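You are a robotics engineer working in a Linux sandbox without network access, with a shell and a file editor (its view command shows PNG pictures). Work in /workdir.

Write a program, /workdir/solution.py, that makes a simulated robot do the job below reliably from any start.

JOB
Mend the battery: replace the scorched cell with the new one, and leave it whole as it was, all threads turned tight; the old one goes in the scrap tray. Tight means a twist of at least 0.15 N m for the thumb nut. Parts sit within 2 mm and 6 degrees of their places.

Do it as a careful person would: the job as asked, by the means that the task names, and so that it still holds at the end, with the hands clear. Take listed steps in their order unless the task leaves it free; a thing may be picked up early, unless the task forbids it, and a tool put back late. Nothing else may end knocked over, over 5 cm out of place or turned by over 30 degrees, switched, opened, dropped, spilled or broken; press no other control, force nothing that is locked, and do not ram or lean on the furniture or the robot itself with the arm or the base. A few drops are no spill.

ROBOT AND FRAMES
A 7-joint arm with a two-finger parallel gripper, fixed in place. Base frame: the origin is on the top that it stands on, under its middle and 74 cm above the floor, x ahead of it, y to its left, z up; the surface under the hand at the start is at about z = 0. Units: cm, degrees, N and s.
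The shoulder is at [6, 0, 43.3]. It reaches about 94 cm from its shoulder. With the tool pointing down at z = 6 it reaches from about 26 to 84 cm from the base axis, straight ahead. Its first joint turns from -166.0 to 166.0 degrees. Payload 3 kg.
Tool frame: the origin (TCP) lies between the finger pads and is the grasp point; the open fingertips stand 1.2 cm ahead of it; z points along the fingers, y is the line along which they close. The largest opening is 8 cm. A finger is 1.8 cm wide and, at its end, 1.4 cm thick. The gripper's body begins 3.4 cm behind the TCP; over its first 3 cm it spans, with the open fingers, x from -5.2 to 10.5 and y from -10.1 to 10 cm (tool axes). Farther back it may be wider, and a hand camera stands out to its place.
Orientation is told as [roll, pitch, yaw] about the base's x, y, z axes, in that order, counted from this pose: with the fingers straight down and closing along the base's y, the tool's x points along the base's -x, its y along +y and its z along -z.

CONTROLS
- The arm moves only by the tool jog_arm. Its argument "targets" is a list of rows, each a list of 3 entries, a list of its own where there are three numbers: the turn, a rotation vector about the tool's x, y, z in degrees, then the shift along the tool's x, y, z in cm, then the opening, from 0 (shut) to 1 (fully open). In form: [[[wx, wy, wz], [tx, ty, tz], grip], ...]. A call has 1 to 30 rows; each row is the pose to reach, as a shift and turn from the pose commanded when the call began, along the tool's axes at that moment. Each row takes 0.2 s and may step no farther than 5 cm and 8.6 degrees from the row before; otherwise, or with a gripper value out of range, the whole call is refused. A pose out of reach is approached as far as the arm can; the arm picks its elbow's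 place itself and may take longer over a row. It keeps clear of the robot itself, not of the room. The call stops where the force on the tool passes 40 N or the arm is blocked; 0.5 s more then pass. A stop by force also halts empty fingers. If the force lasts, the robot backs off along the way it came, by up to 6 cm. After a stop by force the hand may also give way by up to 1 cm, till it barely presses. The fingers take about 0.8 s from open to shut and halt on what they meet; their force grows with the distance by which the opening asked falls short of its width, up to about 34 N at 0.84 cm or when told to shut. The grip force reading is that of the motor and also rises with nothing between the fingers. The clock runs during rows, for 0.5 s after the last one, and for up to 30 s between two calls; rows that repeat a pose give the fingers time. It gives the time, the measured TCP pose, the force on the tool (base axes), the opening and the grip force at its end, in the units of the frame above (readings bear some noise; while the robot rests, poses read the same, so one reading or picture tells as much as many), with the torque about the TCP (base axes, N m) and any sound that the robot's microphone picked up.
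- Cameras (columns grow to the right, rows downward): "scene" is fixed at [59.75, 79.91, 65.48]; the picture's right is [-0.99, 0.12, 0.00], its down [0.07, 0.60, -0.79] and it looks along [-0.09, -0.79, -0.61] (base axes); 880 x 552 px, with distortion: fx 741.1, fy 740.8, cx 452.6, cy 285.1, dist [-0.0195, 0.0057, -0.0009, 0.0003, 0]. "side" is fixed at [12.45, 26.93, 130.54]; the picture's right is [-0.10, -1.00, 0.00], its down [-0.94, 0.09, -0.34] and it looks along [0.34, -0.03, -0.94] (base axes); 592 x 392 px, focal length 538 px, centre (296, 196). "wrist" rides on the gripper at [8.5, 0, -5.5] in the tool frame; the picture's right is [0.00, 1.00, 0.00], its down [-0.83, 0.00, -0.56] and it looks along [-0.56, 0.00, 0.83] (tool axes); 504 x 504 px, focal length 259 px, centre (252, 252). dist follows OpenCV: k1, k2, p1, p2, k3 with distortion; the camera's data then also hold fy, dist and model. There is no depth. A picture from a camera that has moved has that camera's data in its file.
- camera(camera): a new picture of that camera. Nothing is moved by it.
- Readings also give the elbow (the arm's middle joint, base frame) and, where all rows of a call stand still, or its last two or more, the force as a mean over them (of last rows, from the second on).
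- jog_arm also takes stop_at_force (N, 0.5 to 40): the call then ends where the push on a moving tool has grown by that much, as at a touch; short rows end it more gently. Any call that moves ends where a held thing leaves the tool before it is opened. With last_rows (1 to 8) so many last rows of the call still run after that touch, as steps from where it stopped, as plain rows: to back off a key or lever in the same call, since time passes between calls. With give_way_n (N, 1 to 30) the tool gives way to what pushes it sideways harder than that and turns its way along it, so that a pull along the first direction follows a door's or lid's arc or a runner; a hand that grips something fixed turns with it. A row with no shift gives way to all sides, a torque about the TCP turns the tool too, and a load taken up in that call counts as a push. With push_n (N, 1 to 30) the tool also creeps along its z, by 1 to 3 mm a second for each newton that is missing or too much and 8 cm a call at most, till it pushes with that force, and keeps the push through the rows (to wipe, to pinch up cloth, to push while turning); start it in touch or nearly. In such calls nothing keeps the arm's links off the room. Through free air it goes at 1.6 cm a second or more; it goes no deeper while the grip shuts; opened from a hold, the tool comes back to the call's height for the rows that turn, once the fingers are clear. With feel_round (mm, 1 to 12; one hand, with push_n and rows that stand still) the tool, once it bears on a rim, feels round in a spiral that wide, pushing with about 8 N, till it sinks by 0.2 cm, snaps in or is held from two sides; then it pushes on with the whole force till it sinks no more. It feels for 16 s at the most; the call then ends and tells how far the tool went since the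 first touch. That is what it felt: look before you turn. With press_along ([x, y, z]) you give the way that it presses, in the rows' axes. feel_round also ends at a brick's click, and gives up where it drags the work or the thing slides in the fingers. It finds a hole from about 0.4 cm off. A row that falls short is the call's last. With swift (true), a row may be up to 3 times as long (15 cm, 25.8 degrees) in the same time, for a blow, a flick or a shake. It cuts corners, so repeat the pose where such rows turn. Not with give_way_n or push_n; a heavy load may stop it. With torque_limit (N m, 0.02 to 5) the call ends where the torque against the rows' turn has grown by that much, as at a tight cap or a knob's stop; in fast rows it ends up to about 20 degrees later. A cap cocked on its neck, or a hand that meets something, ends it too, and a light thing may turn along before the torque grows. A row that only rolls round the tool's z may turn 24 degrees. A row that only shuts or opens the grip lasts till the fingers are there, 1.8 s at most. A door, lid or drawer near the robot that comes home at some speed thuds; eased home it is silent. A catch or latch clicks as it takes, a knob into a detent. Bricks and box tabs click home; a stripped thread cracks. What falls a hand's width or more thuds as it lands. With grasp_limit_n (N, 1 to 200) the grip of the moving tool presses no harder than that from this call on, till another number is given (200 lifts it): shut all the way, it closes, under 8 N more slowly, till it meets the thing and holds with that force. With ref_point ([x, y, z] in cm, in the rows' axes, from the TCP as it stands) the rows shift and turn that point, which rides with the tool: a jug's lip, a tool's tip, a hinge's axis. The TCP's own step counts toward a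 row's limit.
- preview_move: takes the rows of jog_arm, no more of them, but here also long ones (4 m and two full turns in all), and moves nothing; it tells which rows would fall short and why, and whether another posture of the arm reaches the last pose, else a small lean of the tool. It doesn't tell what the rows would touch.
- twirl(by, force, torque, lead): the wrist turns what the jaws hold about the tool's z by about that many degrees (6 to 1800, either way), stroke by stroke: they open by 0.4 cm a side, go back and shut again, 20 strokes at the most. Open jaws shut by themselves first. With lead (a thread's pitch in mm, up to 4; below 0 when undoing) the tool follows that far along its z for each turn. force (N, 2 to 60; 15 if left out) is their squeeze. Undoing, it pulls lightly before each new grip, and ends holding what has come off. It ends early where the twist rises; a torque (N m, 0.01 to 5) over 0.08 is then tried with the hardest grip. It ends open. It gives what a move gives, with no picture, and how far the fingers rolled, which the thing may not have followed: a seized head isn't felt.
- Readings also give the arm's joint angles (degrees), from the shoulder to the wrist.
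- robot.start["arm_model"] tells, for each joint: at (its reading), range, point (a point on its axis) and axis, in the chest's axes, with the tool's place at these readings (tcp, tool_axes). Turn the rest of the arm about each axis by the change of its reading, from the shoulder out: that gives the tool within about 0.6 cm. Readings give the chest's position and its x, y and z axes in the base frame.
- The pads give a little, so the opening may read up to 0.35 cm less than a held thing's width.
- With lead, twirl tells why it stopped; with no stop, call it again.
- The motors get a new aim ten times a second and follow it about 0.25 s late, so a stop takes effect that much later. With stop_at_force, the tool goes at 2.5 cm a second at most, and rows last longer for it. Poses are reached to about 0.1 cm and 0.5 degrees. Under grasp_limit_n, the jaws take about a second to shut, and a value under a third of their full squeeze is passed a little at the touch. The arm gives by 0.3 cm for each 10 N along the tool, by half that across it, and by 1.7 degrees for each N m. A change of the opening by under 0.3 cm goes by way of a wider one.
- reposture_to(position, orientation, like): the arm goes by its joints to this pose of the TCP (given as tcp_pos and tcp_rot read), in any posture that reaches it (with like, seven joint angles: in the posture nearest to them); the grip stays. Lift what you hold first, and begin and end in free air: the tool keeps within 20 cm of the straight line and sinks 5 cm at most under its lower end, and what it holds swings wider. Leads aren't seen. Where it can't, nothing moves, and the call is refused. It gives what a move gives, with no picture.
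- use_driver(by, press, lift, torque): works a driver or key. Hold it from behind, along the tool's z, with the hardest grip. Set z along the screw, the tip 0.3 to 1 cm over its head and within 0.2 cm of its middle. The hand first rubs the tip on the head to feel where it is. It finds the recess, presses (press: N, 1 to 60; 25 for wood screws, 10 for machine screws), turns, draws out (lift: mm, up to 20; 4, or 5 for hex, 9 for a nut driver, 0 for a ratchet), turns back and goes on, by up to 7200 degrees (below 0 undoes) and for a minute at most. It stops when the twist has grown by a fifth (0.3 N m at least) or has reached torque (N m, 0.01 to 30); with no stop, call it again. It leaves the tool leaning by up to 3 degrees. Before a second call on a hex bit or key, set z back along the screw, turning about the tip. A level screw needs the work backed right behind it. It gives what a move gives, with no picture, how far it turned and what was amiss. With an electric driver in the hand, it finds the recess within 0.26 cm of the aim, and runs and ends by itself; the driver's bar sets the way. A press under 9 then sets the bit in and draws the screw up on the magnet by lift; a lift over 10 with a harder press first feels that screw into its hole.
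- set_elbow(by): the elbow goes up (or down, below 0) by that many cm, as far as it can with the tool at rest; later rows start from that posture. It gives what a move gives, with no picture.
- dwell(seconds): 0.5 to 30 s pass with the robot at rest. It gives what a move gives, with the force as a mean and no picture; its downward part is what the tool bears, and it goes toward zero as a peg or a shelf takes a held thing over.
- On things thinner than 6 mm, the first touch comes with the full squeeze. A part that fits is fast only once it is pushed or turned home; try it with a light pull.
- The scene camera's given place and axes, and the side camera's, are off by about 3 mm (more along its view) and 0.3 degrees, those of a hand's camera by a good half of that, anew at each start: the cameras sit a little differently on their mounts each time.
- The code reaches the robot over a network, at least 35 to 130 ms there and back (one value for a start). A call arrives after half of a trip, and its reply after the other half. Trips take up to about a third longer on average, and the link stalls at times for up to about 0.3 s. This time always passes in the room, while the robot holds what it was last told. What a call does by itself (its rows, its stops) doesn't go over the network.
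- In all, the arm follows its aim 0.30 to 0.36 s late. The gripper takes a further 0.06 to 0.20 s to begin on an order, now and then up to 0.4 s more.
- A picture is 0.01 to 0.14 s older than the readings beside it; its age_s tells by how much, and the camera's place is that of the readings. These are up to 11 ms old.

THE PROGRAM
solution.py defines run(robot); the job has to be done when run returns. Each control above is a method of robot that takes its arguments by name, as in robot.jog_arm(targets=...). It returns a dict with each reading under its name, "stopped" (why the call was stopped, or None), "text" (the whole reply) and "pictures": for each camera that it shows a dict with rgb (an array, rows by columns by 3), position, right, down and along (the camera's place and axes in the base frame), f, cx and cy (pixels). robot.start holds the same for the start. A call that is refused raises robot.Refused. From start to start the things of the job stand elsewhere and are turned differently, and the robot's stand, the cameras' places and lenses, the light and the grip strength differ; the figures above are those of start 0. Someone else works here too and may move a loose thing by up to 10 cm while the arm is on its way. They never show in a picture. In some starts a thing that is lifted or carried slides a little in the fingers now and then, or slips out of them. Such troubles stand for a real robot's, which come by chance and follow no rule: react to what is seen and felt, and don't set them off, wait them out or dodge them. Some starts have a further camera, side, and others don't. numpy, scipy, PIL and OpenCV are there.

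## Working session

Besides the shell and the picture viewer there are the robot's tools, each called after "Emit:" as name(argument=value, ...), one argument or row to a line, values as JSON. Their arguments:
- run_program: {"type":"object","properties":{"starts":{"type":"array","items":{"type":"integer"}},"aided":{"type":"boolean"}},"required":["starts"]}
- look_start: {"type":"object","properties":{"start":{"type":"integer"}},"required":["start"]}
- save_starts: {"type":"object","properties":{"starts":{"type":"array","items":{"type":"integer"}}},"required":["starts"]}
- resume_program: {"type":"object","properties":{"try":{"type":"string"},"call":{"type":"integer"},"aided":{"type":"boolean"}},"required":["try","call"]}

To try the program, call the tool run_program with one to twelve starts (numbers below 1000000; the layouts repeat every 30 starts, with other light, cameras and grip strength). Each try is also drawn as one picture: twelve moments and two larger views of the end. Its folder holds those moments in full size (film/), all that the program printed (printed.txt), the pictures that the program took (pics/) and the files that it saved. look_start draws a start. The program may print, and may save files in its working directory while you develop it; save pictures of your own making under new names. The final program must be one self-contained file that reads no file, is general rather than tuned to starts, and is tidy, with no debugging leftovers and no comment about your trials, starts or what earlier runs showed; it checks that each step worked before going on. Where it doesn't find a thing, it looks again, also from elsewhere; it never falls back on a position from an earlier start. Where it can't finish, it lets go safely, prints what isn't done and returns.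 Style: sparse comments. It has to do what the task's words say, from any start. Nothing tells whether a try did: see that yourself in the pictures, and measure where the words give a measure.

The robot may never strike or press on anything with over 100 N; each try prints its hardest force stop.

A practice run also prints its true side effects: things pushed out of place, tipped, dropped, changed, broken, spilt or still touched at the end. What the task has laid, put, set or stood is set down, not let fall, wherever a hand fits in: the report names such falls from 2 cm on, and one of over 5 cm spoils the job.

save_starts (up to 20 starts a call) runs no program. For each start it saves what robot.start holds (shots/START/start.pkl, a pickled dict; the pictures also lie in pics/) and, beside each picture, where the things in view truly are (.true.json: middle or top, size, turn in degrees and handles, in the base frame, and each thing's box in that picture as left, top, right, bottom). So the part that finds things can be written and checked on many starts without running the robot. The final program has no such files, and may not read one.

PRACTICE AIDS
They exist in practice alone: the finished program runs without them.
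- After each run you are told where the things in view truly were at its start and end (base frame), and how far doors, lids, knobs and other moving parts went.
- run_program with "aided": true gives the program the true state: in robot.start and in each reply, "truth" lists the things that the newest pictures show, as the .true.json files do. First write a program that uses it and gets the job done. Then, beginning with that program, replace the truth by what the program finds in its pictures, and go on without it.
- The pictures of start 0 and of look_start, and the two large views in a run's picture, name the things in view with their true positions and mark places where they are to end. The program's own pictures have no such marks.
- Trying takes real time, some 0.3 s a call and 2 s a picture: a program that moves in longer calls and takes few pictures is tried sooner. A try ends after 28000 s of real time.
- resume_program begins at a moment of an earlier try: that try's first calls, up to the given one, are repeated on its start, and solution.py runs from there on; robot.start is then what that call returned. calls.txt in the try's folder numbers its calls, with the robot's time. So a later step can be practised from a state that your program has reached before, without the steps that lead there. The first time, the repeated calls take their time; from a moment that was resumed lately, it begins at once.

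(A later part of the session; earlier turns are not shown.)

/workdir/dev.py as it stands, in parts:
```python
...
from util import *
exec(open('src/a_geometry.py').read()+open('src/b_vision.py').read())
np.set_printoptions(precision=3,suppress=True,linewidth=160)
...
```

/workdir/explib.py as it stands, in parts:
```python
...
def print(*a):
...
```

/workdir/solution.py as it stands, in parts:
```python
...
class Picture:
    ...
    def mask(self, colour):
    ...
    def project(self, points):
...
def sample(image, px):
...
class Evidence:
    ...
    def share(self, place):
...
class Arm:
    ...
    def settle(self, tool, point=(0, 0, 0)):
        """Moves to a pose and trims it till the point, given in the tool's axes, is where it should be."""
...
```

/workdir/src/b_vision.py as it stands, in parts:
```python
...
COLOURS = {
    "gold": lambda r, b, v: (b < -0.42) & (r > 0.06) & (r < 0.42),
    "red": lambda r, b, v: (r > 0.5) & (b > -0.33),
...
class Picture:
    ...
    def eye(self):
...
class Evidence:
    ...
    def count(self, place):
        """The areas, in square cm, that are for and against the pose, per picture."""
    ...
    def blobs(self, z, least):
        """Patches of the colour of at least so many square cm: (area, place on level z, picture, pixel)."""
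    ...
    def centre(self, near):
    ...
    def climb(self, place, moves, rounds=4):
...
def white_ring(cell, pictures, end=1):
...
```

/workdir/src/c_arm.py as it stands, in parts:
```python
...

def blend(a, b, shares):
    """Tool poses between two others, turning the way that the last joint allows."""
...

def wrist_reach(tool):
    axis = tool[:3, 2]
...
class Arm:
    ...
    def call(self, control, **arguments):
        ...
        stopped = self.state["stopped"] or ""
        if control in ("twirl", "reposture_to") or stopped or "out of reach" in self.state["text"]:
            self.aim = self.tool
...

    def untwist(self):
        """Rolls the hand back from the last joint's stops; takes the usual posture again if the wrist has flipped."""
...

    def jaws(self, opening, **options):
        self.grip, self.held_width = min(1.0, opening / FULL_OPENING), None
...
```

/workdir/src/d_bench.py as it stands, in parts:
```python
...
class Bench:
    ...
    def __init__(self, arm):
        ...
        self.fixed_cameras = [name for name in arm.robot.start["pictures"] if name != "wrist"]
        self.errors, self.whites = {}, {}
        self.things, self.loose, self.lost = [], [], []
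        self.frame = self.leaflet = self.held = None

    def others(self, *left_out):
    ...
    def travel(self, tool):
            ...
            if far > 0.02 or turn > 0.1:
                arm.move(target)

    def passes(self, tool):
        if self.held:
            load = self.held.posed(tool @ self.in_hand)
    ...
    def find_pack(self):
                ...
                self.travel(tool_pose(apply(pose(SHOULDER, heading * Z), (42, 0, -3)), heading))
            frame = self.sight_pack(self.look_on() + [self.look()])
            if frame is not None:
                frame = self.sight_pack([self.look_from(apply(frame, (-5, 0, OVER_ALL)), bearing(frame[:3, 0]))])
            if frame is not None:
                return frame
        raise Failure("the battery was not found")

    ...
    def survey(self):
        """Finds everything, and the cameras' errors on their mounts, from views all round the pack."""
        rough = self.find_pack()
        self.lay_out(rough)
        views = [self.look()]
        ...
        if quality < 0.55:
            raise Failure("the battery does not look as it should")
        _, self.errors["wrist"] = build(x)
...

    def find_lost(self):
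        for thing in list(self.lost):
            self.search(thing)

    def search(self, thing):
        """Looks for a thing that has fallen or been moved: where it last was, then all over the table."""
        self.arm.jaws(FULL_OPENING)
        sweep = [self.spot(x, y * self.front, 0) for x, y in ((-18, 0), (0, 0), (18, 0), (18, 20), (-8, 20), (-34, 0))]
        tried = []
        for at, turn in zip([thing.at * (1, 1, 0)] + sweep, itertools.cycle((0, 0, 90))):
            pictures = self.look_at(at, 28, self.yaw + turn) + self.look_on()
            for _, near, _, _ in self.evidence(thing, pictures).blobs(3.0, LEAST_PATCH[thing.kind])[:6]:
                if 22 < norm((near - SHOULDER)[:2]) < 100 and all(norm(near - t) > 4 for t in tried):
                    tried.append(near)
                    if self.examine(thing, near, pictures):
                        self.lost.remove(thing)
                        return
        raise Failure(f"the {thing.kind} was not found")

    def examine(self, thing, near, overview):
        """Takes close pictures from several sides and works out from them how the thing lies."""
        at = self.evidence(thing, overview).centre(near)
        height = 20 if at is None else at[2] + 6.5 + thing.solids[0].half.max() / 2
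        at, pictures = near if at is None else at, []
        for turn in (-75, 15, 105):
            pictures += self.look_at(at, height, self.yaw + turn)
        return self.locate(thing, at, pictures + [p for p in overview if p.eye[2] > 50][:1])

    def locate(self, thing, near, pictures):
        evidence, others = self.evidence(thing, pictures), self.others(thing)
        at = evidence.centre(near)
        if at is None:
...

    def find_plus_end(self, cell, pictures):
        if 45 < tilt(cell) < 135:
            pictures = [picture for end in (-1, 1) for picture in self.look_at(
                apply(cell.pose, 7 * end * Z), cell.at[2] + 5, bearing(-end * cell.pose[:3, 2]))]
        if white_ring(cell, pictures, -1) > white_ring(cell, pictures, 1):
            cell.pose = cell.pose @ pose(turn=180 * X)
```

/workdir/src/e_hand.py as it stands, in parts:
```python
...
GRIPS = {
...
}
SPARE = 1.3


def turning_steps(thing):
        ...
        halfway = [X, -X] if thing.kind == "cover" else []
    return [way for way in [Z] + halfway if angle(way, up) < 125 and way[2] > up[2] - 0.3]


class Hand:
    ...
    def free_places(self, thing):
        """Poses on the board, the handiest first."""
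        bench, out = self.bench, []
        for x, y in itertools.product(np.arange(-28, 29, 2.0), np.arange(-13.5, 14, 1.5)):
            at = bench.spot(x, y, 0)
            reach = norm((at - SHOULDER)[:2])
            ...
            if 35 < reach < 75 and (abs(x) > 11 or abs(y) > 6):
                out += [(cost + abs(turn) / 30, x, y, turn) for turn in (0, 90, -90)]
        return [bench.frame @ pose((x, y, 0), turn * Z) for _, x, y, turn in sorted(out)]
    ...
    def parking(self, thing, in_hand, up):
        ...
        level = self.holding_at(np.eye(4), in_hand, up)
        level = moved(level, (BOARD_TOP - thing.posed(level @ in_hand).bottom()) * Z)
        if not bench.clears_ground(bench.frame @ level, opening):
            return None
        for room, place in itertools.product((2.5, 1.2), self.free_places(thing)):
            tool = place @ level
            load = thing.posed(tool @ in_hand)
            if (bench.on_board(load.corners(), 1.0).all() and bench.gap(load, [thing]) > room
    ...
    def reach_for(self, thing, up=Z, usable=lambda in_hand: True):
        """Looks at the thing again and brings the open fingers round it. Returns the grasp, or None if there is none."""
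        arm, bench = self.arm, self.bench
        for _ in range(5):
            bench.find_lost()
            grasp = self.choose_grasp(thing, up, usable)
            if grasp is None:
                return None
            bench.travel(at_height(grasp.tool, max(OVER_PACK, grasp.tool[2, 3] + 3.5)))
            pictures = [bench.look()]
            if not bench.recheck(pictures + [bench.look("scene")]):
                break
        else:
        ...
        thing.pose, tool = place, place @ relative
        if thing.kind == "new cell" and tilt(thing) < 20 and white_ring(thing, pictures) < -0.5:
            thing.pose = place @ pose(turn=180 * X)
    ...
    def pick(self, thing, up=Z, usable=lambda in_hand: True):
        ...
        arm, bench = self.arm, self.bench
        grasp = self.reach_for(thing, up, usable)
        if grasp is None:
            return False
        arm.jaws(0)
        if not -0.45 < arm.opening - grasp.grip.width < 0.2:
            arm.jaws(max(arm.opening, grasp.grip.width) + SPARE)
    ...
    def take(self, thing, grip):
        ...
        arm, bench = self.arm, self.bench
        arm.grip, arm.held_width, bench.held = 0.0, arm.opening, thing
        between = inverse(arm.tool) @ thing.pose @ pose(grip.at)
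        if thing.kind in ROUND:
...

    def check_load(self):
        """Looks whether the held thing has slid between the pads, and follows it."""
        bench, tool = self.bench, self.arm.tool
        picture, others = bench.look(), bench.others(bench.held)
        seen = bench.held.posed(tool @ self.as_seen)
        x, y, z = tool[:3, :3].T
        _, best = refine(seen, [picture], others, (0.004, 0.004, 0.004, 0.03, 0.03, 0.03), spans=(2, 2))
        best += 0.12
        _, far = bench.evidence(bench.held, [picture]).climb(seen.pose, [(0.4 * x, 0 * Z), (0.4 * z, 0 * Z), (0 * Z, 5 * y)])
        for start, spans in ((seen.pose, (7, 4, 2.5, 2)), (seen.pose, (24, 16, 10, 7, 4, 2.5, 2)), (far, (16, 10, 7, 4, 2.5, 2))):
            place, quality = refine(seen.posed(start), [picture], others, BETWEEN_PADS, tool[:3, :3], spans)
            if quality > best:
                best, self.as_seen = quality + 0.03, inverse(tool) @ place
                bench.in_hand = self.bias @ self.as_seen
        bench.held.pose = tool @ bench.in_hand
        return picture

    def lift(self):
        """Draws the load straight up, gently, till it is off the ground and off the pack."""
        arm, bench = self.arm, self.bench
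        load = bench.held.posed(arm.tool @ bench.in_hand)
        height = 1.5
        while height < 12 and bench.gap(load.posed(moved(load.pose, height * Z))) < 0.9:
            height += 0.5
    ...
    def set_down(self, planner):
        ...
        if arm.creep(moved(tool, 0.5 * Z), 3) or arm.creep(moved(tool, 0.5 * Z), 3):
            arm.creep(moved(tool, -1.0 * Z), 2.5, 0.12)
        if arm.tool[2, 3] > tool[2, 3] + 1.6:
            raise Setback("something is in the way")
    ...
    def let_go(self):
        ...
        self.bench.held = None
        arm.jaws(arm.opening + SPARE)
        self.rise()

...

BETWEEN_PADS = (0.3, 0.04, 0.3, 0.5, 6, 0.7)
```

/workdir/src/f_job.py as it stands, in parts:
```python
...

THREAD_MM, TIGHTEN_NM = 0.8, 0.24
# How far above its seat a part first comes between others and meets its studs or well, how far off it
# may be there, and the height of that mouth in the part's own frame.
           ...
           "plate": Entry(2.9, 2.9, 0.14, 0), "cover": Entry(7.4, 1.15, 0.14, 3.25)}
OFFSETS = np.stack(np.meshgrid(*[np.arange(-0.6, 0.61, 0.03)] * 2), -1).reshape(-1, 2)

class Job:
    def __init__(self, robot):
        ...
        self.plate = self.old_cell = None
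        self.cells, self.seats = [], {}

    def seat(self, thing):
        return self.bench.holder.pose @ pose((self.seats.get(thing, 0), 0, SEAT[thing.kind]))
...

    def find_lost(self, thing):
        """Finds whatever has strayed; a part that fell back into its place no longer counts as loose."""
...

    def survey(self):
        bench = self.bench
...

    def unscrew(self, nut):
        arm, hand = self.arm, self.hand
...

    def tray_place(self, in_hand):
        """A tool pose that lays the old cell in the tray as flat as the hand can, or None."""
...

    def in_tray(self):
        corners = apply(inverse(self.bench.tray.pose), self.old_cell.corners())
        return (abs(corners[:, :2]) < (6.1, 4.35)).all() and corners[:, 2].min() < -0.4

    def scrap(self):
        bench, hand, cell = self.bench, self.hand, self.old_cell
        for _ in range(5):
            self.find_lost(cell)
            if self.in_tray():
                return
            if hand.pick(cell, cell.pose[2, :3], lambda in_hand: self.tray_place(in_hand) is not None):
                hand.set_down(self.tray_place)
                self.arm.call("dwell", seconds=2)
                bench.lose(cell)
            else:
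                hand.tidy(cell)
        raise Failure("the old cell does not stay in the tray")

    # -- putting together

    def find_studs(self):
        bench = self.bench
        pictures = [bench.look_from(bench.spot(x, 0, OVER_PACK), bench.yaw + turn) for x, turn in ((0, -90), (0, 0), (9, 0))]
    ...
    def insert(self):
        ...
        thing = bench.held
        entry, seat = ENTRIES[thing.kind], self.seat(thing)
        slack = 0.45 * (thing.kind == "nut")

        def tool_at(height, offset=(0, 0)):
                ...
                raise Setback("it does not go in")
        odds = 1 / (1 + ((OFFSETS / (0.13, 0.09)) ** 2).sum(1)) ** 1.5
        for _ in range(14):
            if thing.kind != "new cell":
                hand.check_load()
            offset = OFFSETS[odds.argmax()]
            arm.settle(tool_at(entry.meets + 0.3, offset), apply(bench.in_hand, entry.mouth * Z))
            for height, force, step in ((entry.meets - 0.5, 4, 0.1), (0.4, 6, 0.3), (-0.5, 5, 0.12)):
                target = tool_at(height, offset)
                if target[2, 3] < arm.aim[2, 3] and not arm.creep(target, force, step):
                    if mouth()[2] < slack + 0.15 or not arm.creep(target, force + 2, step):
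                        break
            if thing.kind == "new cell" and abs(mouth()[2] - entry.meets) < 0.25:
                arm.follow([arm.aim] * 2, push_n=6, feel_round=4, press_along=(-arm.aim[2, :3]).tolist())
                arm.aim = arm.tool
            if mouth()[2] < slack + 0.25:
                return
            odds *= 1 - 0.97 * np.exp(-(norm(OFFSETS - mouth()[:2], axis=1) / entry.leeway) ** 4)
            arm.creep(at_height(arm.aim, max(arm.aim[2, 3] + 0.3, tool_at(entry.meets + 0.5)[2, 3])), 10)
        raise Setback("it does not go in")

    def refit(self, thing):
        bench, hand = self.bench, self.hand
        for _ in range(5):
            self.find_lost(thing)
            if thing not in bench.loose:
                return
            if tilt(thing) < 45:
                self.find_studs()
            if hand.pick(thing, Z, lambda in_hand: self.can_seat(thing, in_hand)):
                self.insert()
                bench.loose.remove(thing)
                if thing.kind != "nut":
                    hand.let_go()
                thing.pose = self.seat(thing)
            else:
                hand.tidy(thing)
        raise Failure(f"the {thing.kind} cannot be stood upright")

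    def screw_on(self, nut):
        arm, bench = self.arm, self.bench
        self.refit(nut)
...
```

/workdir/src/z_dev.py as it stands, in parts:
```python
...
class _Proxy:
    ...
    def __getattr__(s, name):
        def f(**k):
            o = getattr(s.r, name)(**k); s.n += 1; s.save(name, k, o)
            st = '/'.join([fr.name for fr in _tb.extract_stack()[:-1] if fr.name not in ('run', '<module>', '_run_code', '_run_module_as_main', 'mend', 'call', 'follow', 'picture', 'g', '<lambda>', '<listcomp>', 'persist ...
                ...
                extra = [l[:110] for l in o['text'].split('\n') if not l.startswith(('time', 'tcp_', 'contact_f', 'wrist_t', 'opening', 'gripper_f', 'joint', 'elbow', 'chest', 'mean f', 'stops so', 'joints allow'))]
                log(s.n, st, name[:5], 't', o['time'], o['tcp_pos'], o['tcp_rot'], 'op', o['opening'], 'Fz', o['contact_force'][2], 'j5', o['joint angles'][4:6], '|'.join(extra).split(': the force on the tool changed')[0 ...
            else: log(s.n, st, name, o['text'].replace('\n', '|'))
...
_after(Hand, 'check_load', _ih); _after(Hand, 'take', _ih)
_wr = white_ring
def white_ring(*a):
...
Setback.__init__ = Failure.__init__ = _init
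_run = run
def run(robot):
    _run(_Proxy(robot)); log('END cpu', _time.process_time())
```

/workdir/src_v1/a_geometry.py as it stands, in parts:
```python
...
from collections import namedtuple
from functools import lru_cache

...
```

```bash
cd /workdir && cp -r src src_v2 && cat > ed.py <<'E'
def edit(path, *pairs):
    s = open(path).read()
    for a, b in zip(pairs[::2], pairs[1::2]):
        assert s.count(a) == 1, (path, s.count(a), a)
        s = s.replace(a, b)
    open(path, 'w').write(s)
def between(path, a, b, new):
    s = open(path).read()
    assert s.count(a) == 1, (path, s.count(a), a)
    i = s.index(a); j = len(s) if b is None else s.index(b, i + 1)
    open(path, 'w').write(s[:i] + new + s[j:])
E
python3 - <<'E'
from ed import *
edit('src/b_vision.py', '''(b < -0.42) & (r > 0.06) & (r < 0.42),''', '''(b < -0.42) & (r > 0.06) & (r < 0.42) | (b < -0.33) & (abs(r) < 0.1) & (v > 0),''')

between('src/c_arm.py', 'def blend(', 'def wrist_reach', '''def polar(tool):
    """Radius, heading and height about the shoulder, then yaw and lean."""
    out = tool[:3, 3] - SHOULDER
    return np.hstack([norm(out[:2]), bearing(out), out[2], *yaw_and_lean(tool)])


def blend(a, b, shares):
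    """Tool poses between two others: round the robot, and turning the way that the last joint allows."""
    a, b = polar(a), polar(b)
    return [tool_pose(apply(pose(SHOULDER, v[1] * Z), (v[0], 0, v[2])), v[3], v[4:])
            for v in a + np.outer(shares, b - a)]


def span_between(a, b):
    a, b = polar(a), polar(b)
    d = b - a
    return norm((d[0], np.radians(d[1]) * max(a[0], b[0]), d[2])), abs(d[3]) + norm(d[4:])


''')
between('src/c_arm.py', '    def untwist(', '    def jaws(', '''    def raise_elbow(self):
        if abs(self.joints[2]) > 28:
            usual = self.posture(self.aim)
            # With the wrist bent backward, raising the elbow would flip the wrist over.
            if usual is not None and usual[5] > 3:
                self.call("set_elbow", by=30)

    def untwist(self):
        """Rolls the hand back from the last joint's stops; takes the usual posture again if the arm has wound up."""
        self.raise_elbow()
        off = self.joints[6] - self.model["range"][6].mean()
        at, (yaw, lean) = self.aim[:3, 3], yaw_and_lean(self.aim)
        if abs(self.joints[2]) > 85 or norm(lean) < 15 and abs(self.joints[4]) > 100:
            self.follow(blend(self.aim, at_height(self.aim, 42), np.linspace(0.1, 1, 14)))
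            at = within_reach(at_height(self.aim, 42)[:3, 3], 42, 50)
            self.call("reposture_to", position=at.tolist(), orientation=[0, 0, middle_yaw(at)],
                      like=self.posture(tool_pose(at, middle_yaw(at))).tolist())
        elif norm(lean) < 15 and abs(off) > 90 and (middle_yaw(at) - yaw) * np.sign(off) % 360 > YAW_RANGE + 15:
            self.follow([self.aim @ pose(turn=-np.sign(off) * 15 * i * Z) for i in range(1, 8)])

''')
edit('src/c_arm.py', '''if control in ("twirl", "reposture_to") or stopped or "out of reach" in self.state["text"]:''',
 '''if control in ("twirl", "reposture_to") or stopped or "out of reach" in self.state["text"]:''')

edit('src/d_bench.py',
'''        self.errors, self.whites = {}, {}
''', '''        self.forget()

    def forget(self):
        self.errors, self.whites, self.polarity = {}, {}, 1
''',
'''        self.frame = self.leaflet = self.held = None
''', '''        self.frame = self.leaflet = self.held = self.in_hand = None
''',
'''                arm.move(target)

    def passes''', '''                arm.move(target)
                arm.raise_elbow()

    def passes''',
'''            frame = self.sight_pack(self.look_on() + [self.look()])
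            if frame is not None:
                frame = self.sight_pack([self.look_from(apply(frame, (-5, 0, OVER_ALL)), bearing(frame[:3, 0]))])
            if frame is not None:
                return frame
''', '''            rough = self.sight_pack(self.look_on() + [self.look()])
            for x, turn in () if rough is None else ((-5, 0), (3, 0), (0, 60), (-12, 0)):
                picture = self.look_from(apply(rough, (x, 0, OVER_ALL)), bearing(rough[:3, 0]) + turn)
                frame = self.sight_pack([picture])
                if frame is not None:
                    return frame
''',
'''        rough = self.find_pack()
''', '''        self.forget()
        rough = self.find_pack()
''',
'''raise Failure("the battery does not look as it should")''', '''raise Setback("the battery does not look as it should")''',
'''        if white_ring(cell, pictures, -1) > white_ring(cell, pictures, 1):''',
'''        if self.polarity * (white_ring(cell, pictures, -1) - white_ring(cell, pictures, 1)) > 0:''',
'''    def find_plus_end(self, cell, pictures):
''', '''    def find_plus_end(self, cell, pictures):
        """Makes the cell's own z point to the end that must be on top in the pack."""
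''')
between('src/d_bench.py', '    def search(', '    def locate(', '''    def search(self, thing):
        """Looks for a thing that has fallen or been moved: where it last was, then all over the table."""
        self.arm.jaws(FULL_OPENING)
        sweep = [self.spot(x, y * self.front, 0) for x, y in ((-18, 0), (0, 0), (18, 0), (18, 20), (-8, 20), (-34, 0))]
        tried, least = [], LEAST_PATCH[thing.kind]
        for at, turn in zip([thing.at * (1, 1, 0)] * 2 + sweep, itertools.cycle((0, 90, 0))):
            pictures = self.look_at(at, 28, self.yaw + turn) + self.look_on()
            places = [near for area, near, _, _ in self.evidence(thing, pictures).blobs(3.0, least)
                      if area < 20 * least and 22 < norm((near - SHOULDER)[:2]) < 100]
            places.sort(key=lambda near: norm(near - at) + 25 * (not self.on_board(near, -2)))
            for near in itertools.islice((p for p in places if sum(norm(p - t) < 4 for t in tried) < 2), 3):
                tried += [near] * (1 if self.on_board(near, -2) else 2)
                if self.examine(thing, near, pictures, 40 * (len(tried) % 2 - 1)):
                    self.lost.remove(thing)
                    return
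        raise Failure(f"the {thing.kind} was not found")

    def examine(self, thing, near, overview, turn):
        """Takes close pictures from several sides and works out from them how the thing lies."""
        at = self.evidence(thing, overview).centre(near)
        height = 20 if at is None or not self.on_board(at, -4) else at[2] + 6.5 + thing.solids[0].half.max() / 2
        at, pictures = near if at is None else at, []
        for side in (-75, 15, 105):
            pictures += self.look_at(at, height, self.yaw + side - turn)
        return self.locate(thing, at, pictures + [p for p in overview if p.eye[2] > 50][:1])

''')

edit('src/e_hand.py',
'''SPARE = 1.3
''', '''SPARE = 1.3
SINKING, BETWEEN_PADS = (0.02, 0.02, 0.6, 0.2, 0.3, 0.2), (0.3, 0.04, 0.3, 0.5, 6, 0.7)
''',
'''

BETWEEN_PADS = (0.3, 0.04, 0.3, 0.5, 6, 0.7)
''', '',
'''    return [way for way in [Z] + halfway if angle(way, up) < 125 and way[2] > up[2] - 0.3]
''', '''    ways = [way for way in [Z] + halfway if angle(way, up) < 125 and way[2] > up[2] - 0.3]
    # The hand cannot lean far with a nut on the board; set down a little short, the nut tips the rest of the way.
    return [apply(pose(turn=swing(way, up) * short / max(angle(way, up), 1)), way) for way in ways
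            for short in ((0, 8, 16) if thing.kind == "nut" and angle(way, up) > 60 else (0,))] + [up]
''',
'''                out += [(cost + abs(turn) / 30, x, y, turn) for turn in (0, 90, -90)]''',
'''                out += [(cost + abs(turn - turned) / 30, x, y, turn) for turn in (0, 90, -90, 180)]''',
'''        """Poses on the board, the handiest first."""
        bench, out = self.bench, []
''', '''        """Poses on the board, the handiest first."""
        bench, out = self.bench, []
        turned = min(yaw_and_lean(self.arm.aim)[0] - bench.yaw, 90)
''',
'''        level = moved(level, (BOARD_TOP - thing.posed(level @ in_hand).bottom()) * Z)
        if not bench.clears_ground(bench.frame @ level, opening):
            return None
''', '''        level = moved(level, (BOARD_TOP - thing.posed(level @ in_hand).bottom()) * Z)
        levels = [moved(level, z * Z) for z in np.arange(0, 0.65 if thing.kind == "nut" else 0.15, 0.1)]
        level = next((t for t in levels if bench.clears_ground(bench.frame @ t, opening)), None)
        if level is None:
            return None
''',
'''white_ring(thing, pictures) < -0.5:''', '''bench.polarity * white_ring(thing, pictures) < -0.5:''',
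'''        arm, bench = self.arm, self.bench
        grasp = self.reach_for(thing, up, usable)
        if grasp is None:
            return False
        arm.jaws(0)
        if not -0.45 < arm.opening - grasp.grip.width < 0.2:
            arm.jaws(max(arm.opening, grasp.grip.width) + SPARE)
            bench.lose(thing)
            raise Setback("the fingers did not close on it")
''', '''        grasp = self.reach_for(thing, up, usable)
        if grasp is None:
            return False
        self.arm.jaws(0)
''',
'''        arm.grip, arm.held_width, bench.held = 0.0, arm.opening, thing
''', '''        if not -0.45 < arm.opening - grip.width < 0.2:
            arm.jaws(max(arm.opening, grip.width + SPARE))
            bench.lose(thing)
            raise Setback("the fingers did not close on it")
        arm.grip, arm.held_width, bench.held = 0.0, arm.opening, thing
''',
'''            arm.creep(moved(tool, -1.0 * Z), 2.5, 0.12)
''', '''            leeway = Thing("hand", tool, hand_shape(0)[6:]).bottom() - BOARD_TOP - 0.3
            arm.creep(moved(tool, -min(1.0, leeway) * Z), 2.5, 0.12)
''')
between('src/e_hand.py', '    def check_load(', '    def lift(', '''    def check_load(self):
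        """Looks whether the held thing has slid between the pads, and takes the plainest motion that explains it."""
        bench, tool = self.bench, self.arm.tool
        picture, others = bench.look(), bench.others(bench.held)
        seen, evidence = bench.held.posed(tool @ self.as_seen), bench.evidence(bench.held, [picture])
        across = tool[:3, 1]
        level = np.cross(Z, across) / norm(across[:2])
        frame = np.column_stack([level, across, np.cross(level, across)])
        moves = [(0.4 * frame[:, 2], 0 * Z), (0.4 * level, 0 * Z), (0 * Z, 5 * across)]
        _, best = refine(seen, [picture], others, (0.004, 0.004, 0.004, 0.03, 0.03, 0.03), spans=(2, 2))
        for spread, ways in ((SINKING, 1), (BETWEEN_PADS, 3)):
            _, far = evidence.climb(seen.pose, moves[:ways])
            place, quality = max((refine(seen.posed(start), [picture], others, spread, frame, wide + (7, 4, 2.5, 2))
                                  for start, wide in ((seen.pose, ()), (seen.pose, (24, 16, 10)), (far, (16, 10)))),
                                 key=lambda fit: fit[1])
            if quality > best + 0.12:
                self.as_seen = inverse(tool) @ place
                bench.in_hand = self.bias @ self.as_seen
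            best = max(best, quality)
        bench.held.pose = tool @ bench.in_hand
        return picture

''')
E
grep -n "askew" -B4 -A5 src/e_hand.py | head -30; python3 - <<'E'
import json
for s in (0,17):
  for i,l in enumerate(open(f'/workdir/runs/015_start{s}/replies.txt')):
    n,k,d=json.loads(l)
    if n=='twirl': print(s,i,k['by'],d['tcp_pos'],d['opening'],d['wrist_torque'],d.get('fingers rolled'),d['stopped'])
E
```

```text
258-
259-    def park(self, up=Z):
260-        thing = self.bench.held
261-        self.set_down(lambda in_hand: self.parking(thing, in_hand, up))
262:        askew = swing(thing.pose[:3, :3] @ up, Z)
263:        thing.pose = resting(thing.posed(moved(thing.pose, turn=askew)))
264:        if norm(askew) > 8:
265-            self.bench.lose(thing)
266-
267-    def tidy(self, thing):
268-        """Moves a part to a free place, turning it as far toward upright as one grasp allows."""
269-        for up in turning_steps(thing):
0 49 -1800 [51.74, 17.17, 11.95] 3.48 [0.02, 0.01, 0.0] -930.0 None
0 50 -1800 [51.74, 17.18, 12.19] 3.48 [-0.01, 0.0, -0.01] -900.0 None
0 51 -1800 [51.7, 17.22, 12.82] 2.18 [-0.01, -0.03, -0.04] -360.0 it has come off its thread and is still held
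0 80 -1800 [60.5, 25.97, 12.02] 3.5 [-0.04, -0.03, 0.0] -930.0 None
0 81 -1800 [60.46, 26.03, 12.19] 3.49 [0.0, 0.0, -0.03] -720.0 None
0 82 -1800 [60.44, 26.01, 12.82] 2.15 [0.03, 0.02, 0.01] -540.0 it has come off its thread and is still held
0 369 1800 [51.73, 17.19, 12.01] 3.46 [-0.05, -0.06, -0.03] 1070.0 None
0 370 1800 [51.69, 17.12, 11.8] 3.46 [0.0, -0.02, 0.01] 900.0 None
0 371 1800 [51.72, 17.2, 11.72] 3.42 [0.02, -0.02, 0.0] 209.0 the twist at the wrist rose to the torque asked for
0 402 1800 [60.53, 25.94, 12.91] 3.29 [-0.01, 0.03, -0.02] 1060.0 None
0 403 1800 [60.49, 25.94, 12.78] 3.29 [-0.01, 0.03, 0.0] 900.0 None
0 404 1800 [60.44, 25.86, 12.6] 3.29 [-0.01, -0.01, 0.01] 229.0 the twist at the wrist rose to the torque asked for
17 49 -1800 [48.25, 6.61, 12.1] 3.48 [-0.01, 0.03, 0.0] -920.0 None
17 50 -1800 [48.16, 6.67, 12.39] 3.47 [0.0, 0.02, 0.0] -900.0 None
17 51 -1800 [48.19, 6.61, 12.9] 2.19 [0.01, 0.01, 0.0] -360.0 it has come off its thread and is still held
17 78 -1800 [57.07, 15.33, 11.91] 3.48 [-0.02, 0.0, 0.02] -920.0 None
17 79 -1800 [57.05, 15.41, 12.06] 3.47 [-0.01, -0.02, 0.0] -720.0 None
17 80 -1800 [56.91, 15.43, 12.7] 2.17 [-0.05, 0.0, -0.02] -540.0 it has come off its thread and is still held
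17 483 1800 [48.16, 6.58, 11.83] 3.44 [0.01, 0.02, 0.0] 1090.0 None
17 484 1800 [48.2, 6.57, 11.55] 3.43 [0.0, 0.0, -0.01] 900.0 None
17 485 1800 [48.24, 6.6, 11.54] 3.48 [0.02, -0.02, -0.02] 204.0 the twist at the wrist rose to the torque asked for
17 523 1800 [57.04, 15.39, 11.98] 3.43 [0.0, -0.01, 0.02] 1070.0 None
17 524 1800 [56.99, 15.3, 11.77] 3.42 [0.02, 0.0, -0.01] 900.0 None
17 525 1800 [57.04, 15.31, 11.72] 3.47 [0.01, 0.02, 0.02] 204.0 the twist at the wrist rose to the torque asked for
```

```bash
cd /workdir && python3 - <<'E'
from ed import *
between('src/d_bench.py', '    def search(', '    def examine(', '''    def search(self, thing):
        """Looks for a thing that has fallen or been moved: where it last was, then all over the table."""
        self.arm.jaws(FULL_OPENING)
        sweep = [self.spot(x, y * self.front, 0) for x, y in ((-18, 0), (0, 0), (18, 0), (18, 20), (-8, 20), (-34, 0))]
        least = LEAST_PATCH[thing.kind]
        for turn in (0, 50):
            tried = []
            for at in [thing.at * (1, 1, 0)] + sweep:
                pictures = self.look_at(at, 28, self.yaw + 2 * turn) + self.look_on()
                places = [near for area, near, _, _ in self.evidence(thing, pictures).blobs(3.0, least)
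                          if area < 20 * least and 22 < norm((near - SHOULDER)[:2]) < 100]
                places.sort(key=lambda near: norm(near - at) + 25 * (not self.on_board(near, -2)))
                for near in itertools.islice((p for p in places if all(norm(p - t) > 4 for t in tried)), 2):
                    tried.append(near)
                    if self.examine(thing, near, pictures, turn):
                        self.lost.remove(thing)
                        return
        raise Failure(f"the {thing.kind} was not found")

''')
edit('src/d_bench.py', 'self.yaw + side - turn)', 'self.yaw + side + turn)',
'''    def find_lost(self):
''', '''    def release(self, thing):
        """Stops keeping track of a thing."""
        self.loose, self.lost = ([t for t in group if t is not thing] for group in (self.loose, self.lost))

    def find_lost(self):
''')
edit('src/e_hand.py', '''        if norm(askew) > 8:
''', '''        if max(norm(askew), angle(up, Z), norm(yaw_and_lean(self.arm.aim)[1])) > 7:
''')

f='src/f_job.py'
between(f, '# How far above its seat', 'OFFSETS =', '''# Heights above its seat at which a part first comes between others, meets its studs or well, and counts as
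# having gone in; how far aside it may be when it meets them, and the height of that mouth in its own frame.
Entry = namedtuple("Entry", "clear meets home leeway mouth")
ENTRIES = {"nut": Entry(0.9, 0.9, 0.7, 0.1, -0.7), "new cell": Entry(6.5, 2.0, 0.8, 0.1, -3.25),
           "plate": Entry(2.9, 2.9, 0.6, 0.14, 0), "cover": Entry(7.4, 1.15, 0.45, 0.14, 3.25)}
''')
between(f, '    def find_lost(', '    def survey(', '''    def note_seated(self, thing):
        self.bench.release(thing)
        thing.pose = at_height(self.seat(thing), thing.at[2]) if thing.kind == "nut" else self.seat(thing)

    def find_lost(self, thing):
        """Finds whatever has strayed; a part that fell back into its place no longer counts as loose."""
        self.bench.find_lost()
        if thing in self.bench.loose and self.on_seat(thing):
            self.note_seated(thing)

    def check_seat(self, thing):
        """Looks from two sides whether a part sits in its place; if not, it will be looked for."""
        bench = self.bench
        over = at_height(thing.pose, OVER_PACK + 1)[:3, 3]
        pictures = [bench.look_from(over, bench.yaw + turn) for turn in (90, 0)]
        thing.pose, quality = refine(thing, pictures, bench.others(thing), (0.15, 0.15, 0.3, 3, 3, 3))
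        if quality > 0.45 and self.on_seat(thing) and bench.evidence(thing, pictures).share(thing.pose) > 0.55:
            self.note_seated(thing)
        else:
            bench.lose(thing)

''')
between(f, '    def unscrew(', '    def tray_place(', '''    def spin(self, nut, until, **options):
        """Twirls a nut on its stud till the robot reports the given end. Returns how far the fingers rolled."""
        if self.hand.reach_for(nut) is None:
            raise Failure("the hand cannot get at a thumb nut")
        rolled = 0
        for _ in range(6):
            stopped = self.arm.call("twirl", force=TWIRL_N, **options)
            rolled += self.arm.state.get("fingers rolled", 0)
            if until in stopped:
                return rolled
        self.arm.jaws(GRIPS["nut"][0].width + SPARE)
        self.bench.lose(nut)
        raise Setback("a thumb nut does not follow its thread")

    def unscrew(self, nut):
        grip = GRIPS["nut"][0]
        self.spin(nut, "come off", by=-1800, lead=-THREAD_MM)
        nut.pose = at_height(nut.pose, self.arm.tool[2, 3] - grip.at[2] - grip.depth)
        self.hand.take(nut, grip)
        self.hand.lift()

    def remove(self, thing):
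        """Takes a part off the pack and sets it on the board."""
        bench, hand = self.bench, self.hand
        self.find_lost(thing)
        if thing in bench.loose:
            if thing.bottom() > BOARD_TOP + 0.2 or bench.gap(thing, [thing]) < 1.2:
                hand.tidy(thing)
            return
        if thing.kind == "nut":
            self.unscrew(thing)
        elif not hand.pick(thing):
            raise Failure(f"the hand cannot get at the {thing.kind}")
        hand.park()

    def find_scorched(self):
        """The scorched cell is the one whose sleeve is not green; the new one must go in the same way up."""
        bench = self.bench
        for x, side in itertools.product((0, 2), (bench.front, -bench.front)):
            picture = bench.look_from(bench.spot(x, 0, OVER_PACK), bench.yaw - 90 * side)
            sleeve = [(across, 0.8 * side, z) for across in (-0.3, 0, 0.3) for z in np.arange(0, 2.9, 0.2)]
            green = [sample(picture.mask("green"), picture.project(apply(cell.pose, sleeve))[None]).mean()
                     for cell in self.cells]
            first, second = np.argsort(green)[:2]
            if green[second] - green[first] > 0.25:
                break
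        else:
            raise Failure("no cell looks scorched")
        self.old_cell = self.cells[first]
        self.old_cell.kind, self.old_cell.solids = "old cell", SHAPES["old cell"]
        self.seats[self.old_cell] = self.seats[bench.new_cell] = (first - 2) * WELL_PITCH
        bench.polarity = -1 if white_ring(self.old_cell, [picture]) < -0.5 else 1

''')
between(f, '    def in_tray(', '    # -- putting together', '''    def in_tray(self):
        cell = self.old_cell.posed(inverse(self.bench.tray.pose) @ self.old_cell.pose)
        return (abs(cell.at[:2]) < (5.4, 3.7)).all() and cell.bottom() < -0.2 and not 25 < tilt(cell) % 180 < 60

    def scrap(self):
        bench, hand, cell = self.bench, self.hand, self.old_cell
        for _ in range(6):
            self.find_lost(cell)
            done = self.laid_down and self.in_tray()
            if not done and hand.pick(cell, cell.pose[2, :3], lambda in_hand: self.tray_place(in_hand) is not None):
                hand.set_down(self.tray_place)
                self.laid_down = True
                bench.lose(cell)
                self.arm.call("dwell", seconds=2)
            elif self.in_tray():
                bench.release(cell)
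                return
            else:
                hand.tidy(cell)
        raise Failure("the old cell does not stay in the tray")

''')
edit(f, ' and not 25 < tilt(cell) % 180 < 60', '',
 'THREAD_MM, TIGHTEN_NM = 0.8, 0.24', 'THREAD_MM, TWIRL_N, TIGHTEN_NM = 0.8, 30, 0.24',
 '''        self.cells, self.seats = [], {}
''', '''        self.cells, self.seats = [], {}
        self.laid_down = False
''',
'''        slack = 0.45 * (thing.kind == "nut")
''', '')
between(f, '''        odds = 1 / (1 + ((OFFSETS''', None, '''        odds = 1 / (1 + ((OFFSETS / (0.13, 0.09)) ** 2).sum(1)) ** 1.5
        hover = entry.meets + 0.4
        for _ in range(14):
            if thing.kind != "new cell":
                hand.check_load()
            offset = OFFSETS[odds.argmax()]
            arm.settle(tool_at(hover, offset), apply(bench.in_hand, entry.mouth * Z))
            for height, force, step in ((entry.meets - 0.5, 4, 0.1), (0.4, 6, 0.3), (-0.8, 5, 0.12)):
                target = tool_at(height, offset)
                if target[2, 3] < arm.aim[2, 3] and not arm.creep(target, force, step):
                    if mouth()[2] < entry.home - 0.1 and mouth()[2] < 0.15 + 0.45 * (thing.kind == "nut"):
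                        break
                    if not arm.creep(target, force + 2, step):
                        break
            if thing.kind == "new cell" and abs(mouth()[2] - entry.meets) < 0.6:
                arm.follow([arm.aim] * 2, push_n=6, feel_round=4, press_along=(-arm.aim[2, :3]).tolist())
                arm.aim = arm.tool
            if mouth()[2] < entry.home:
                return
            odds *= 1 - 0.97 * np.exp(-(norm(OFFSETS - mouth()[:2], axis=1) / entry.leeway) ** 4)
            hover = max(entry.meets, mouth()[2]) + 0.4
            arm.creep(at_height(arm.aim, tool_at(hover + 0.1)[2, 3]), 10)
        raise Setback("it does not go in")

    def refit(self, thing):
        arm, bench, hand = self.arm, self.bench, self.hand
        for _ in range(10):
            self.find_lost(thing)
            if thing not in bench.loose:
                return
            if tilt(thing) < 45:
                self.find_studs()
            if not hand.pick(thing, Z, lambda in_hand: self.can_seat(thing, in_hand)):
                hand.tidy(thing)
                continue
            self.insert()
            thing.pose = at_height(self.seat(thing), (arm.tool @ bench.in_hand)[2, 3])
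            if thing.kind == "nut":
                bench.held = arm.held_width = None
                arm.call("twirl", by=360, force=TWIRL_N, lead=THREAD_MM)
            hand.let_go()
            self.check_seat(thing)
        raise Failure(f"the {thing.kind} does not stay in its place")

    def tighten(self, nut):
        rolled = self.spin(nut, "torque asked for", by=1800, lead=THREAD_MM, torque=TIGHTEN_NM)
        self.hand.let_go()
        nut.pose = self.seat(nut)
        self.check_seat(nut)
        self.find_lost(nut)
        return rolled

    def screw_on(self, nut):
        for _ in range(4):
            self.refit(nut)
            rolled = self.tighten(nut)
            if nut not in self.bench.loose and (rolled > 1200 or nut.at[2] < SEAT["nut"] + 0.25):
                return
            # A nut that goes tight while it is still high is cocked: start it anew.
            self.remove(nut)
        raise Failure("a thumb nut does not run down its thread")

    def leave(self):
        bench = self.bench
        self.check_seat(bench.cover)
        self.find_lost(bench.cover)
        bench.travel(tool_pose(within_reach(bench.spot(0, 0, 28)), bench.yaw))
        if bench.cover in bench.loose:
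            raise Failure("the cover does not sit right")

    # -- the whole

    def steps(self):
        bench = self.bench
        return [
            ("find the battery, the new cell and the tray", self.survey),
            ("take off the first thumb nut", lambda: self.remove(bench.nuts[0])),
            ("take off the second thumb nut", lambda: self.remove(bench.nuts[1])),
            ("take off the cover", lambda: self.remove(bench.cover)),
            ("take off the contact plate", lambda: self.remove(self.plate)),
            ("find the scorched cell", self.find_scorched),
            ("put the scorched cell in the scrap tray", self.scrap),
            ("put in the new cell", lambda: self.refit(bench.new_cell)),
            ("put back the contact plate", lambda: self.refit(self.plate)),
            ("put back the cover", lambda: self.refit(bench.cover)),
            ("screw the first thumb nut tight", lambda: self.screw_on(bench.nuts[0])),
            ("screw the second thumb nut tight", lambda: self.screw_on(bench.nuts[1])),
            ("check that the first thumb nut is still tight", lambda: self.tighten(bench.nuts[0])),
            ("check the cover and stand clear", self.leave),
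        ]

    def persist(self, step):
        last = None
        for attempt in range(12):
            try:
                if attempt:
                    self.hand.recover()
                step()
                return
            except Setback as why:
                last = why
        raise Failure(str(last))

    def mend(self):
        """Does the job; returns the steps that are not done."""
        steps, undone = self.steps(), []
        for i, (name, step) in enumerate(steps):
            try:
                self.persist(step)
            except Failure as why:
                print(f"Could not {name}: {why}.")
                self.hand.give_up()
                # With the old cell out of its well, the pack can still be put together.
                if step != self.scrap or self.old_cell not in self.bench.loose:
                    return undone + [name for name, _ in steps[i:]]
                self.bench.release(self.old_cell)
                undone.append(name)
        return undone


def run(robot):
    undone = Job(robot).mend()
    print("Not done: " + "; ".join(undone) + "." if undone else "The battery is mended.")
''')
edit(f, '''                    if mouth()[2] < entry.home - 0.1 and mouth()[2] < 0.15 + 0.45 * (thing.kind == "nut"):
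                        break
                    if not arm.creep(target, force + 2, step):
                        break
''', '''                    if mouth()[2] < rests + 0.15 or not arm.creep(target, force + 2, step):
                        break
''', '''        entry, seat = ENTRIES[thing.kind], self.seat(thing)
''', '''        entry, seat = ENTRIES[thing.kind], self.seat(thing)
        rests = THREAD_LENGTH if thing.kind == "nut" else 0
''', 'THREAD_MM, TWIRL_N, TIGHTEN_NM = 0.8, 30, 0.24', 'THREAD_MM, THREAD_LENGTH, TWIRL_N, TIGHTEN_NM = 0.8, 0.45, 30, 0.24')
s=open('src/e_hand.py').read().rstrip('\n')
s+='''

    def give_up(self):
        """Lets go of any load safely and lifts the hand away."""
        arm = self.arm
        for _ in range(3):
            with suppress(Setback):
                self.recover()
                break
        with suppress(Setback):
            if self.bench.held:
                arm.creep(at_height(arm.aim, 1.5), 3, 0.3)
                self.let_go()
        with suppress(Setback):
            arm.move(at_height(arm.aim, max(28, arm.aim[2, 3])))


'''
open('src/e_hand.py','w').write(s)
edit('src/e_hand.py', '''        arm.jaws(arm.opening + SPARE)
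        self.rise()''', '''        arm.jaws(arm.opening + (SPARE if arm.held_width else 0.4))
        self.rise()''')
edit('src/a_geometry.py', 'from functools', 'from contextlib import suppress\nfrom functools')
edit('src/z_dev.py', "'j5', o['joint angles'][4:6]", "'j', [round(o['joint angles'][i]) for i in (2, 4, 5)]",
"_wr = white_ring", """_after(Job, 'check_seat', lambda s, r, t: ('NOTSEATED ' if t in s.bench.loose else 'seated ') + _d(t))
_wr = white_ring""",
"""            o = getattr(s.r, name)(**k); s.n += 1""", """            _provoke(s, name, k)
            o = getattr(s.r, name)(**k); s.n += 1""",
"_run = run\n", """_JOB = []; _DROPS = {}; _count = {}
_after(Job, '__init__', lambda s, r, *a: _JOB.append(s))
def _provoke(s, name, k):
    b = _JOB[0].bench
    if name != 'jog_arm' or not b.held or not b.arm.held_width or len(k) > 1 or len(k['targets']) < 6: return
    key = b.held.kind; _count[key] = _count.get(key, 0) + 1
    plan = _DROPS.get(str(s.start['tcp_pos'][:2]), _DROPS.get('all', {}))
    if (key, _count[key]) in plan:
        first = int(plan[key, _count[key]] * (len(k['targets']) - 4))
        for row in k['targets'][first:first + 3]: row[2] = (b.arm.opening + 0.8) / 8
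        k['targets'] += [[k['targets'][-1][0], k['targets'][-1][1], 0.0] for _ in range(5)]
        log('   !! PROVOKED', key, _count[key])
_run = run
""")
E
cat > mk.sh <<'E'
cd /workdir; cat src/[a-y]_*.py > solution.py; if [ "$1" != final ]; then cat src/z_dev.py >> solution.py; fi; if [ "$1" = drops ]; then cat drops.py >> solution.py; fi; python3 -c "import ast;ast.parse(open('/workdir/solution.py').read())"
E
bash mk.sh; grep -n "def let_go" -A6 src/e_hand.py
```

```text
247:    def let_go(self):
248-        arm = self.arm
249-        self.bench.held = None
250-        arm.jaws(arm.opening + (SPARE if arm.held_width else 0.4))
251-        self.rise()
252-
253-    def rise(self):
```

Emit:
run_program(
  starts=[11,13,14,15,16,18],
  aided=true,
)

```text
start 11: the program ran to its end; ended at 1472 s after 547 calls; force stops 0; side effects: none; picture: runs/017_start11/film.png
truly, at the start (base frame, cm): new cell middle [67.2, 40.2, 4.7], turned 0.0 degrees; pack cover middle [56.2, 28.6, 7.0], turned -135.0 degrees; thumb nut middle [60.6, 33.0, 11.0], turned -135.0 degrees; thumb nut middle [51.8, 24.3, 11.0], turned -135.0 degrees; pack scrap top [44.5, 9.9, 1.8], turned -135.0 degrees; cell holder middle [56.2, 28.6, 6.3], turned -135.0 degrees; grey work board middle [56.2, 28.6, 1.4], turned -135.0 degrees
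truly, at the end (base frame, cm): contact plate middle [56.3, 28.6, 9.0], turned -135.0 degrees; pack cover middle [56.3, 28.6, 7.0], turned -135.0 degrees; thumb nut middle [60.6, 33.0, 11.0], turned -128.0 degrees; thumb nut middle [51.8, 24.2, 11.0], turned -91.0 degrees; scorched cell middle [43.5, 9.3, 2.7], turned -75.0 degrees; pack scrap top [44.5, 9.9, 1.8], turned -135.0 degrees; cell holder middle [56.2, 28.6, 6.3], turned -135.0 degrees; grey work board middle [56.2, 28.6, 1.4], turned -135.0 degrees; leaflet middle [74.9, 7.8, 13.3], turned -136.0 degrees; scrap tray middle [44.5, 9.9, 2.7], turned -135.0 degrees
The battery is mended.

start 13: the program ran to its end; ended at 1506 s after 569 calls; force stops 0; side effects: none; picture: runs/017_start13/film.png
truly, at the start (base frame, cm): new cell middle [51.0, 10.0, 4.7], turned 60.0 degrees; pack cover middle [49.1, 21.6, 7.0], turned -135.0 degrees; thumb nut middle [53.5, 26.0, 11.0], turned -135.0 degrees; thumb nut middle [44.8, 17.2, 11.0], turned -135.0 degrees; pack scrap top [37.5, 2.8, 1.8], turned -135.0 degrees
truly, at the end (base frame, cm): pack cover middle [49.1, 21.6, 7.0], turned -135.0 degrees; thumb nut middle [53.5, 25.9, 11.0], turned -174.0 degrees; thumb nut middle [44.7, 17.2, 11.0], turned -31.0 degrees; scorched cell middle [37.9, 3.2, 2.7], turned -44.0 degrees; pack scrap top [37.5, 2.8, 1.8], turned -135.0 degrees; cell holder middle [49.1, 21.5, 6.3], turned -135.0 degrees; grey work board middle [49.1, 21.6, 1.4], turned -135.0 degrees; scrap tray middle [37.5, 2.8, 2.7], turned -135.0 degrees; leaflet middle [71.1, 3.1, 13.3], turned -136.0 degrees
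The battery is mended.

start 14: the program ran to its end; ended at 1344 s after 466 calls; force stops 0; side effects: none; picture: runs/017_start14/film.png
truly, at the start (base frame, cm): new cell middle [52.8, 42.6, 4.7], turned 150.0 degrees; pack cover middle [52.7, 32.2, 7.0], turned -135.0 degrees; thumb nut middle [57.1, 36.6, 11.0], turned -135.0 degrees; thumb nut middle [48.3, 27.8, 11.0], turned -135.0 degrees; pack scrap top [41.0, 13.4, 1.8], turned -135.0 degrees
truly, at the end (base frame, cm): battery cell middle [55.7, 35.2, 5.1], turned -135.0 degrees; battery cell middle [54.3, 33.7, 5.1], turned -135.0 degrees; new cell middle [52.7, 32.1, 5.1], turned 120.0 degrees; battery cell middle [51.2, 30.6, 5.1], turned -135.0 degrees; battery cell middle [49.7, 29.1, 5.1], turned -135.0 degrees; contact plate middle [52.7, 32.2, 9.0], turned -135.0 degrees; pack cover middle [52.7, 32.1, 7.0], turned -135.0 degrees; thumb nut middle [57.1, 36.6, 11.0], turned 103.0 degrees; thumb nut middle [48.3, 27.8, 11.0], turned -95.0 degrees; scorched cell middle [40.1, 12.8, 2.7], turned -73.0 degrees; pack scrap top [41.0, 13.4, 1.8], turned -135.0 degrees; cell holder middle [52.7, 32.2, 6.3], turned -135.0 degrees; grey work board middle [52.7, 32.2, 1.4], turned -135.0 degrees; leaflet middle [72.3, 11.7, 13.3], turned -135.0 degrees; scrap tray middle [41.0, 13.4, 2.7], turned -135.0 degrees
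The battery is mended.

start 15: the program ran to its end; ended at 1498 s after 517 calls; force stops 0; side effects: none; picture: runs/017_start15/film.png
truly, at the start (base frame, cm): new cell middle [56.4, 19.6, 4.7], turned 135.0 degrees; pack cover middle [45.6, 18.0, 7.0], turned -135.0 degrees; thumb nut middle [50.0, 22.4, 11.0], turned -135.0 degrees; thumb nut middle [41.2, 13.7, 11.0], turned -135.0 degrees; pack scrap top [33.9, -0.7, 1.8], turned -135.0 degrees; leaflet middle [65.4, -1.7, 13.3], turned -135.0 degrees; scrap tray middle [33.9, -0.7, 2.7], turned -135.0 degrees; cell holder middle [45.6, 18.0, 6.3], turned -135.0 degrees; grey work board middle [45.6, 18.0, 1.4], turned -135.0 degrees
truly, at the end (base frame, cm): battery cell middle [48.6, 21.0, 5.1], turned -136.0 degrees; battery cell middle [47.1, 19.5, 5.1], turned -136.0 degrees; new cell middle [45.6, 18.0, 5.1], turned 149.0 degrees; battery cell middle [44.1, 16.5, 5.1], turned -136.0 degrees; battery cell middle [42.5, 15.0, 5.1], turned -135.0 degrees; contact plate middle [45.5, 18.0, 9.0], turned -135.0 degrees; pack cover middle [45.7, 17.9, 7.0], turned -135.0 degrees; thumb nut middle [50.0, 22.3, 11.0], turned -99.0 degrees; thumb nut middle [41.2, 13.6, 11.0], turned -5.0 degrees; scorched cell middle [33.5, -1.4, 2.7], turned 165.0 degrees; pack scrap top [33.9, -0.7, 1.8], turned -135.0 degrees; cell holder middle [45.6, 18.0, 6.3], turned -135.0 degrees; grey work board middle [45.6, 18.0, 1.4], turned -135.0 degrees; leaflet middle [65.4, -1.7, 13.3], turned -135.0 degrees; scrap tray middle [33.9, -0.7, 2.7], turned -135.0 degrees
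The battery is mended.

start 16: the program ran to its end; ended at 1434 s after 480 calls; force stops 0; side effects: none; picture: runs/017_start16/film.png
truly, at the start (base frame, cm): new cell middle [71.8, 44.1, 4.7], turned -8.0 degrees; pack cover middle [59.7, 25.1, 7.0], turned -135.0 degrees; thumb nut middle [64.1, 29.5, 11.0], turned -135.0 degrees; thumb nut middle [55.4, 20.7, 11.0], turned -135.0 degrees; pack scrap top [48.1, 6.4, 1.8], turned -135.0 degrees
truly, at the end (base frame, cm): battery cell middle [62.8, 28.1, 5.1], turned -135.0 degrees; battery cell middle [61.2, 26.6, 5.1], turned -135.0 degrees; new cell middle [59.7, 25.1, 5.1], turned -8.0 degrees; battery cell middle [58.2, 23.6, 5.1], turned -135.0 degrees; battery cell middle [56.6, 22.1, 5.1], turned -135.0 degrees; contact plate middle [59.7, 25.1, 9.0], turned -136.0 degrees; pack cover middle [59.7, 25.1, 7.0], turned -136.0 degrees; thumb nut middle [64.1, 29.4, 11.0], turned 86.0 degrees; thumb nut middle [55.3, 20.7, 11.0], turned -147.0 degrees; scorched cell middle [46.9, 5.8, 2.7], turned 106.0 degrees; pack scrap top [48.1, 6.4, 1.8], turned -135.0 degrees; cell holder middle [59.7, 25.1, 6.3], turned -135.0 degrees; grey work board middle [59.7, 25.1, 1.4], turned -135.0 degrees; scrap tray middle [48.1, 6.4, 2.7], turned -135.0 degrees; leaflet middle [80.4, 5.1, 13.3], turned -135.0 degrees
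The battery is mended.

start 18: the program ran to its end; ended at 1431 s after 485 calls; force stops 0; side effects: none; picture: runs/017_start18/film.png
truly, at the start (base frame, cm): new cell middle [60.0, 50.5, 4.7], turned 105.0 degrees; pack cover middle [52.7, 32.2, 7.0], turned -135.0 degrees; thumb nut middle [57.1, 36.6, 11.0], turned -135.0 degrees; thumb nut middle [48.3, 27.8, 11.0], turned -135.0 degrees; pack scrap top [41.0, 13.4, 1.8], turned -135.0 degrees; scrap tray middle [41.0, 13.4, 2.7], turned -135.0 degrees; leaflet middle [72.2, 11.4, 13.3], turned -135.0 degrees; cell holder middle [52.7, 32.2, 6.3], turned -135.0 degrees; grey work board middle [52.7, 32.2, 1.4], turned -135.0 degrees
truly, at the end (base frame, cm): battery cell middle [55.7, 35.2, 5.1], turned -135.0 degrees; battery cell middle [54.1, 33.6, 5.1], turned -135.0 degrees; new cell middle [52.6, 32.2, 5.1], turned 104.0 degrees; battery cell middle [51.1, 30.6, 5.1], turned -135.0 degrees; battery cell middle [49.6, 29.1, 5.1], turned -135.0 degrees; contact plate middle [52.6, 32.1, 9.0], turned -135.0 degrees; pack cover middle [52.7, 32.1, 7.0], turned -135.0 degrees; thumb nut middle [57.1, 36.5, 11.0], turned 10.0 degrees; thumb nut middle [48.2, 27.8, 11.0], turned -86.0 degrees; scorched cell middle [39.8, 11.9, 2.7], turned -44.0 degrees; pack scrap top [41.0, 13.4, 1.8], turned -135.0 degrees; cell holder middle [52.6, 32.1, 6.3], turned -135.0 degrees; grey work board middle [52.7, 32.2, 1.4], turned -135.0 degrees; leaflet middle [72.2, 11.4, 13.3], turned -135.0 degrees; scrap tray middle [41.0, 13.4, 2.7], turned -135.0 degrees
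The battery is mended.
```

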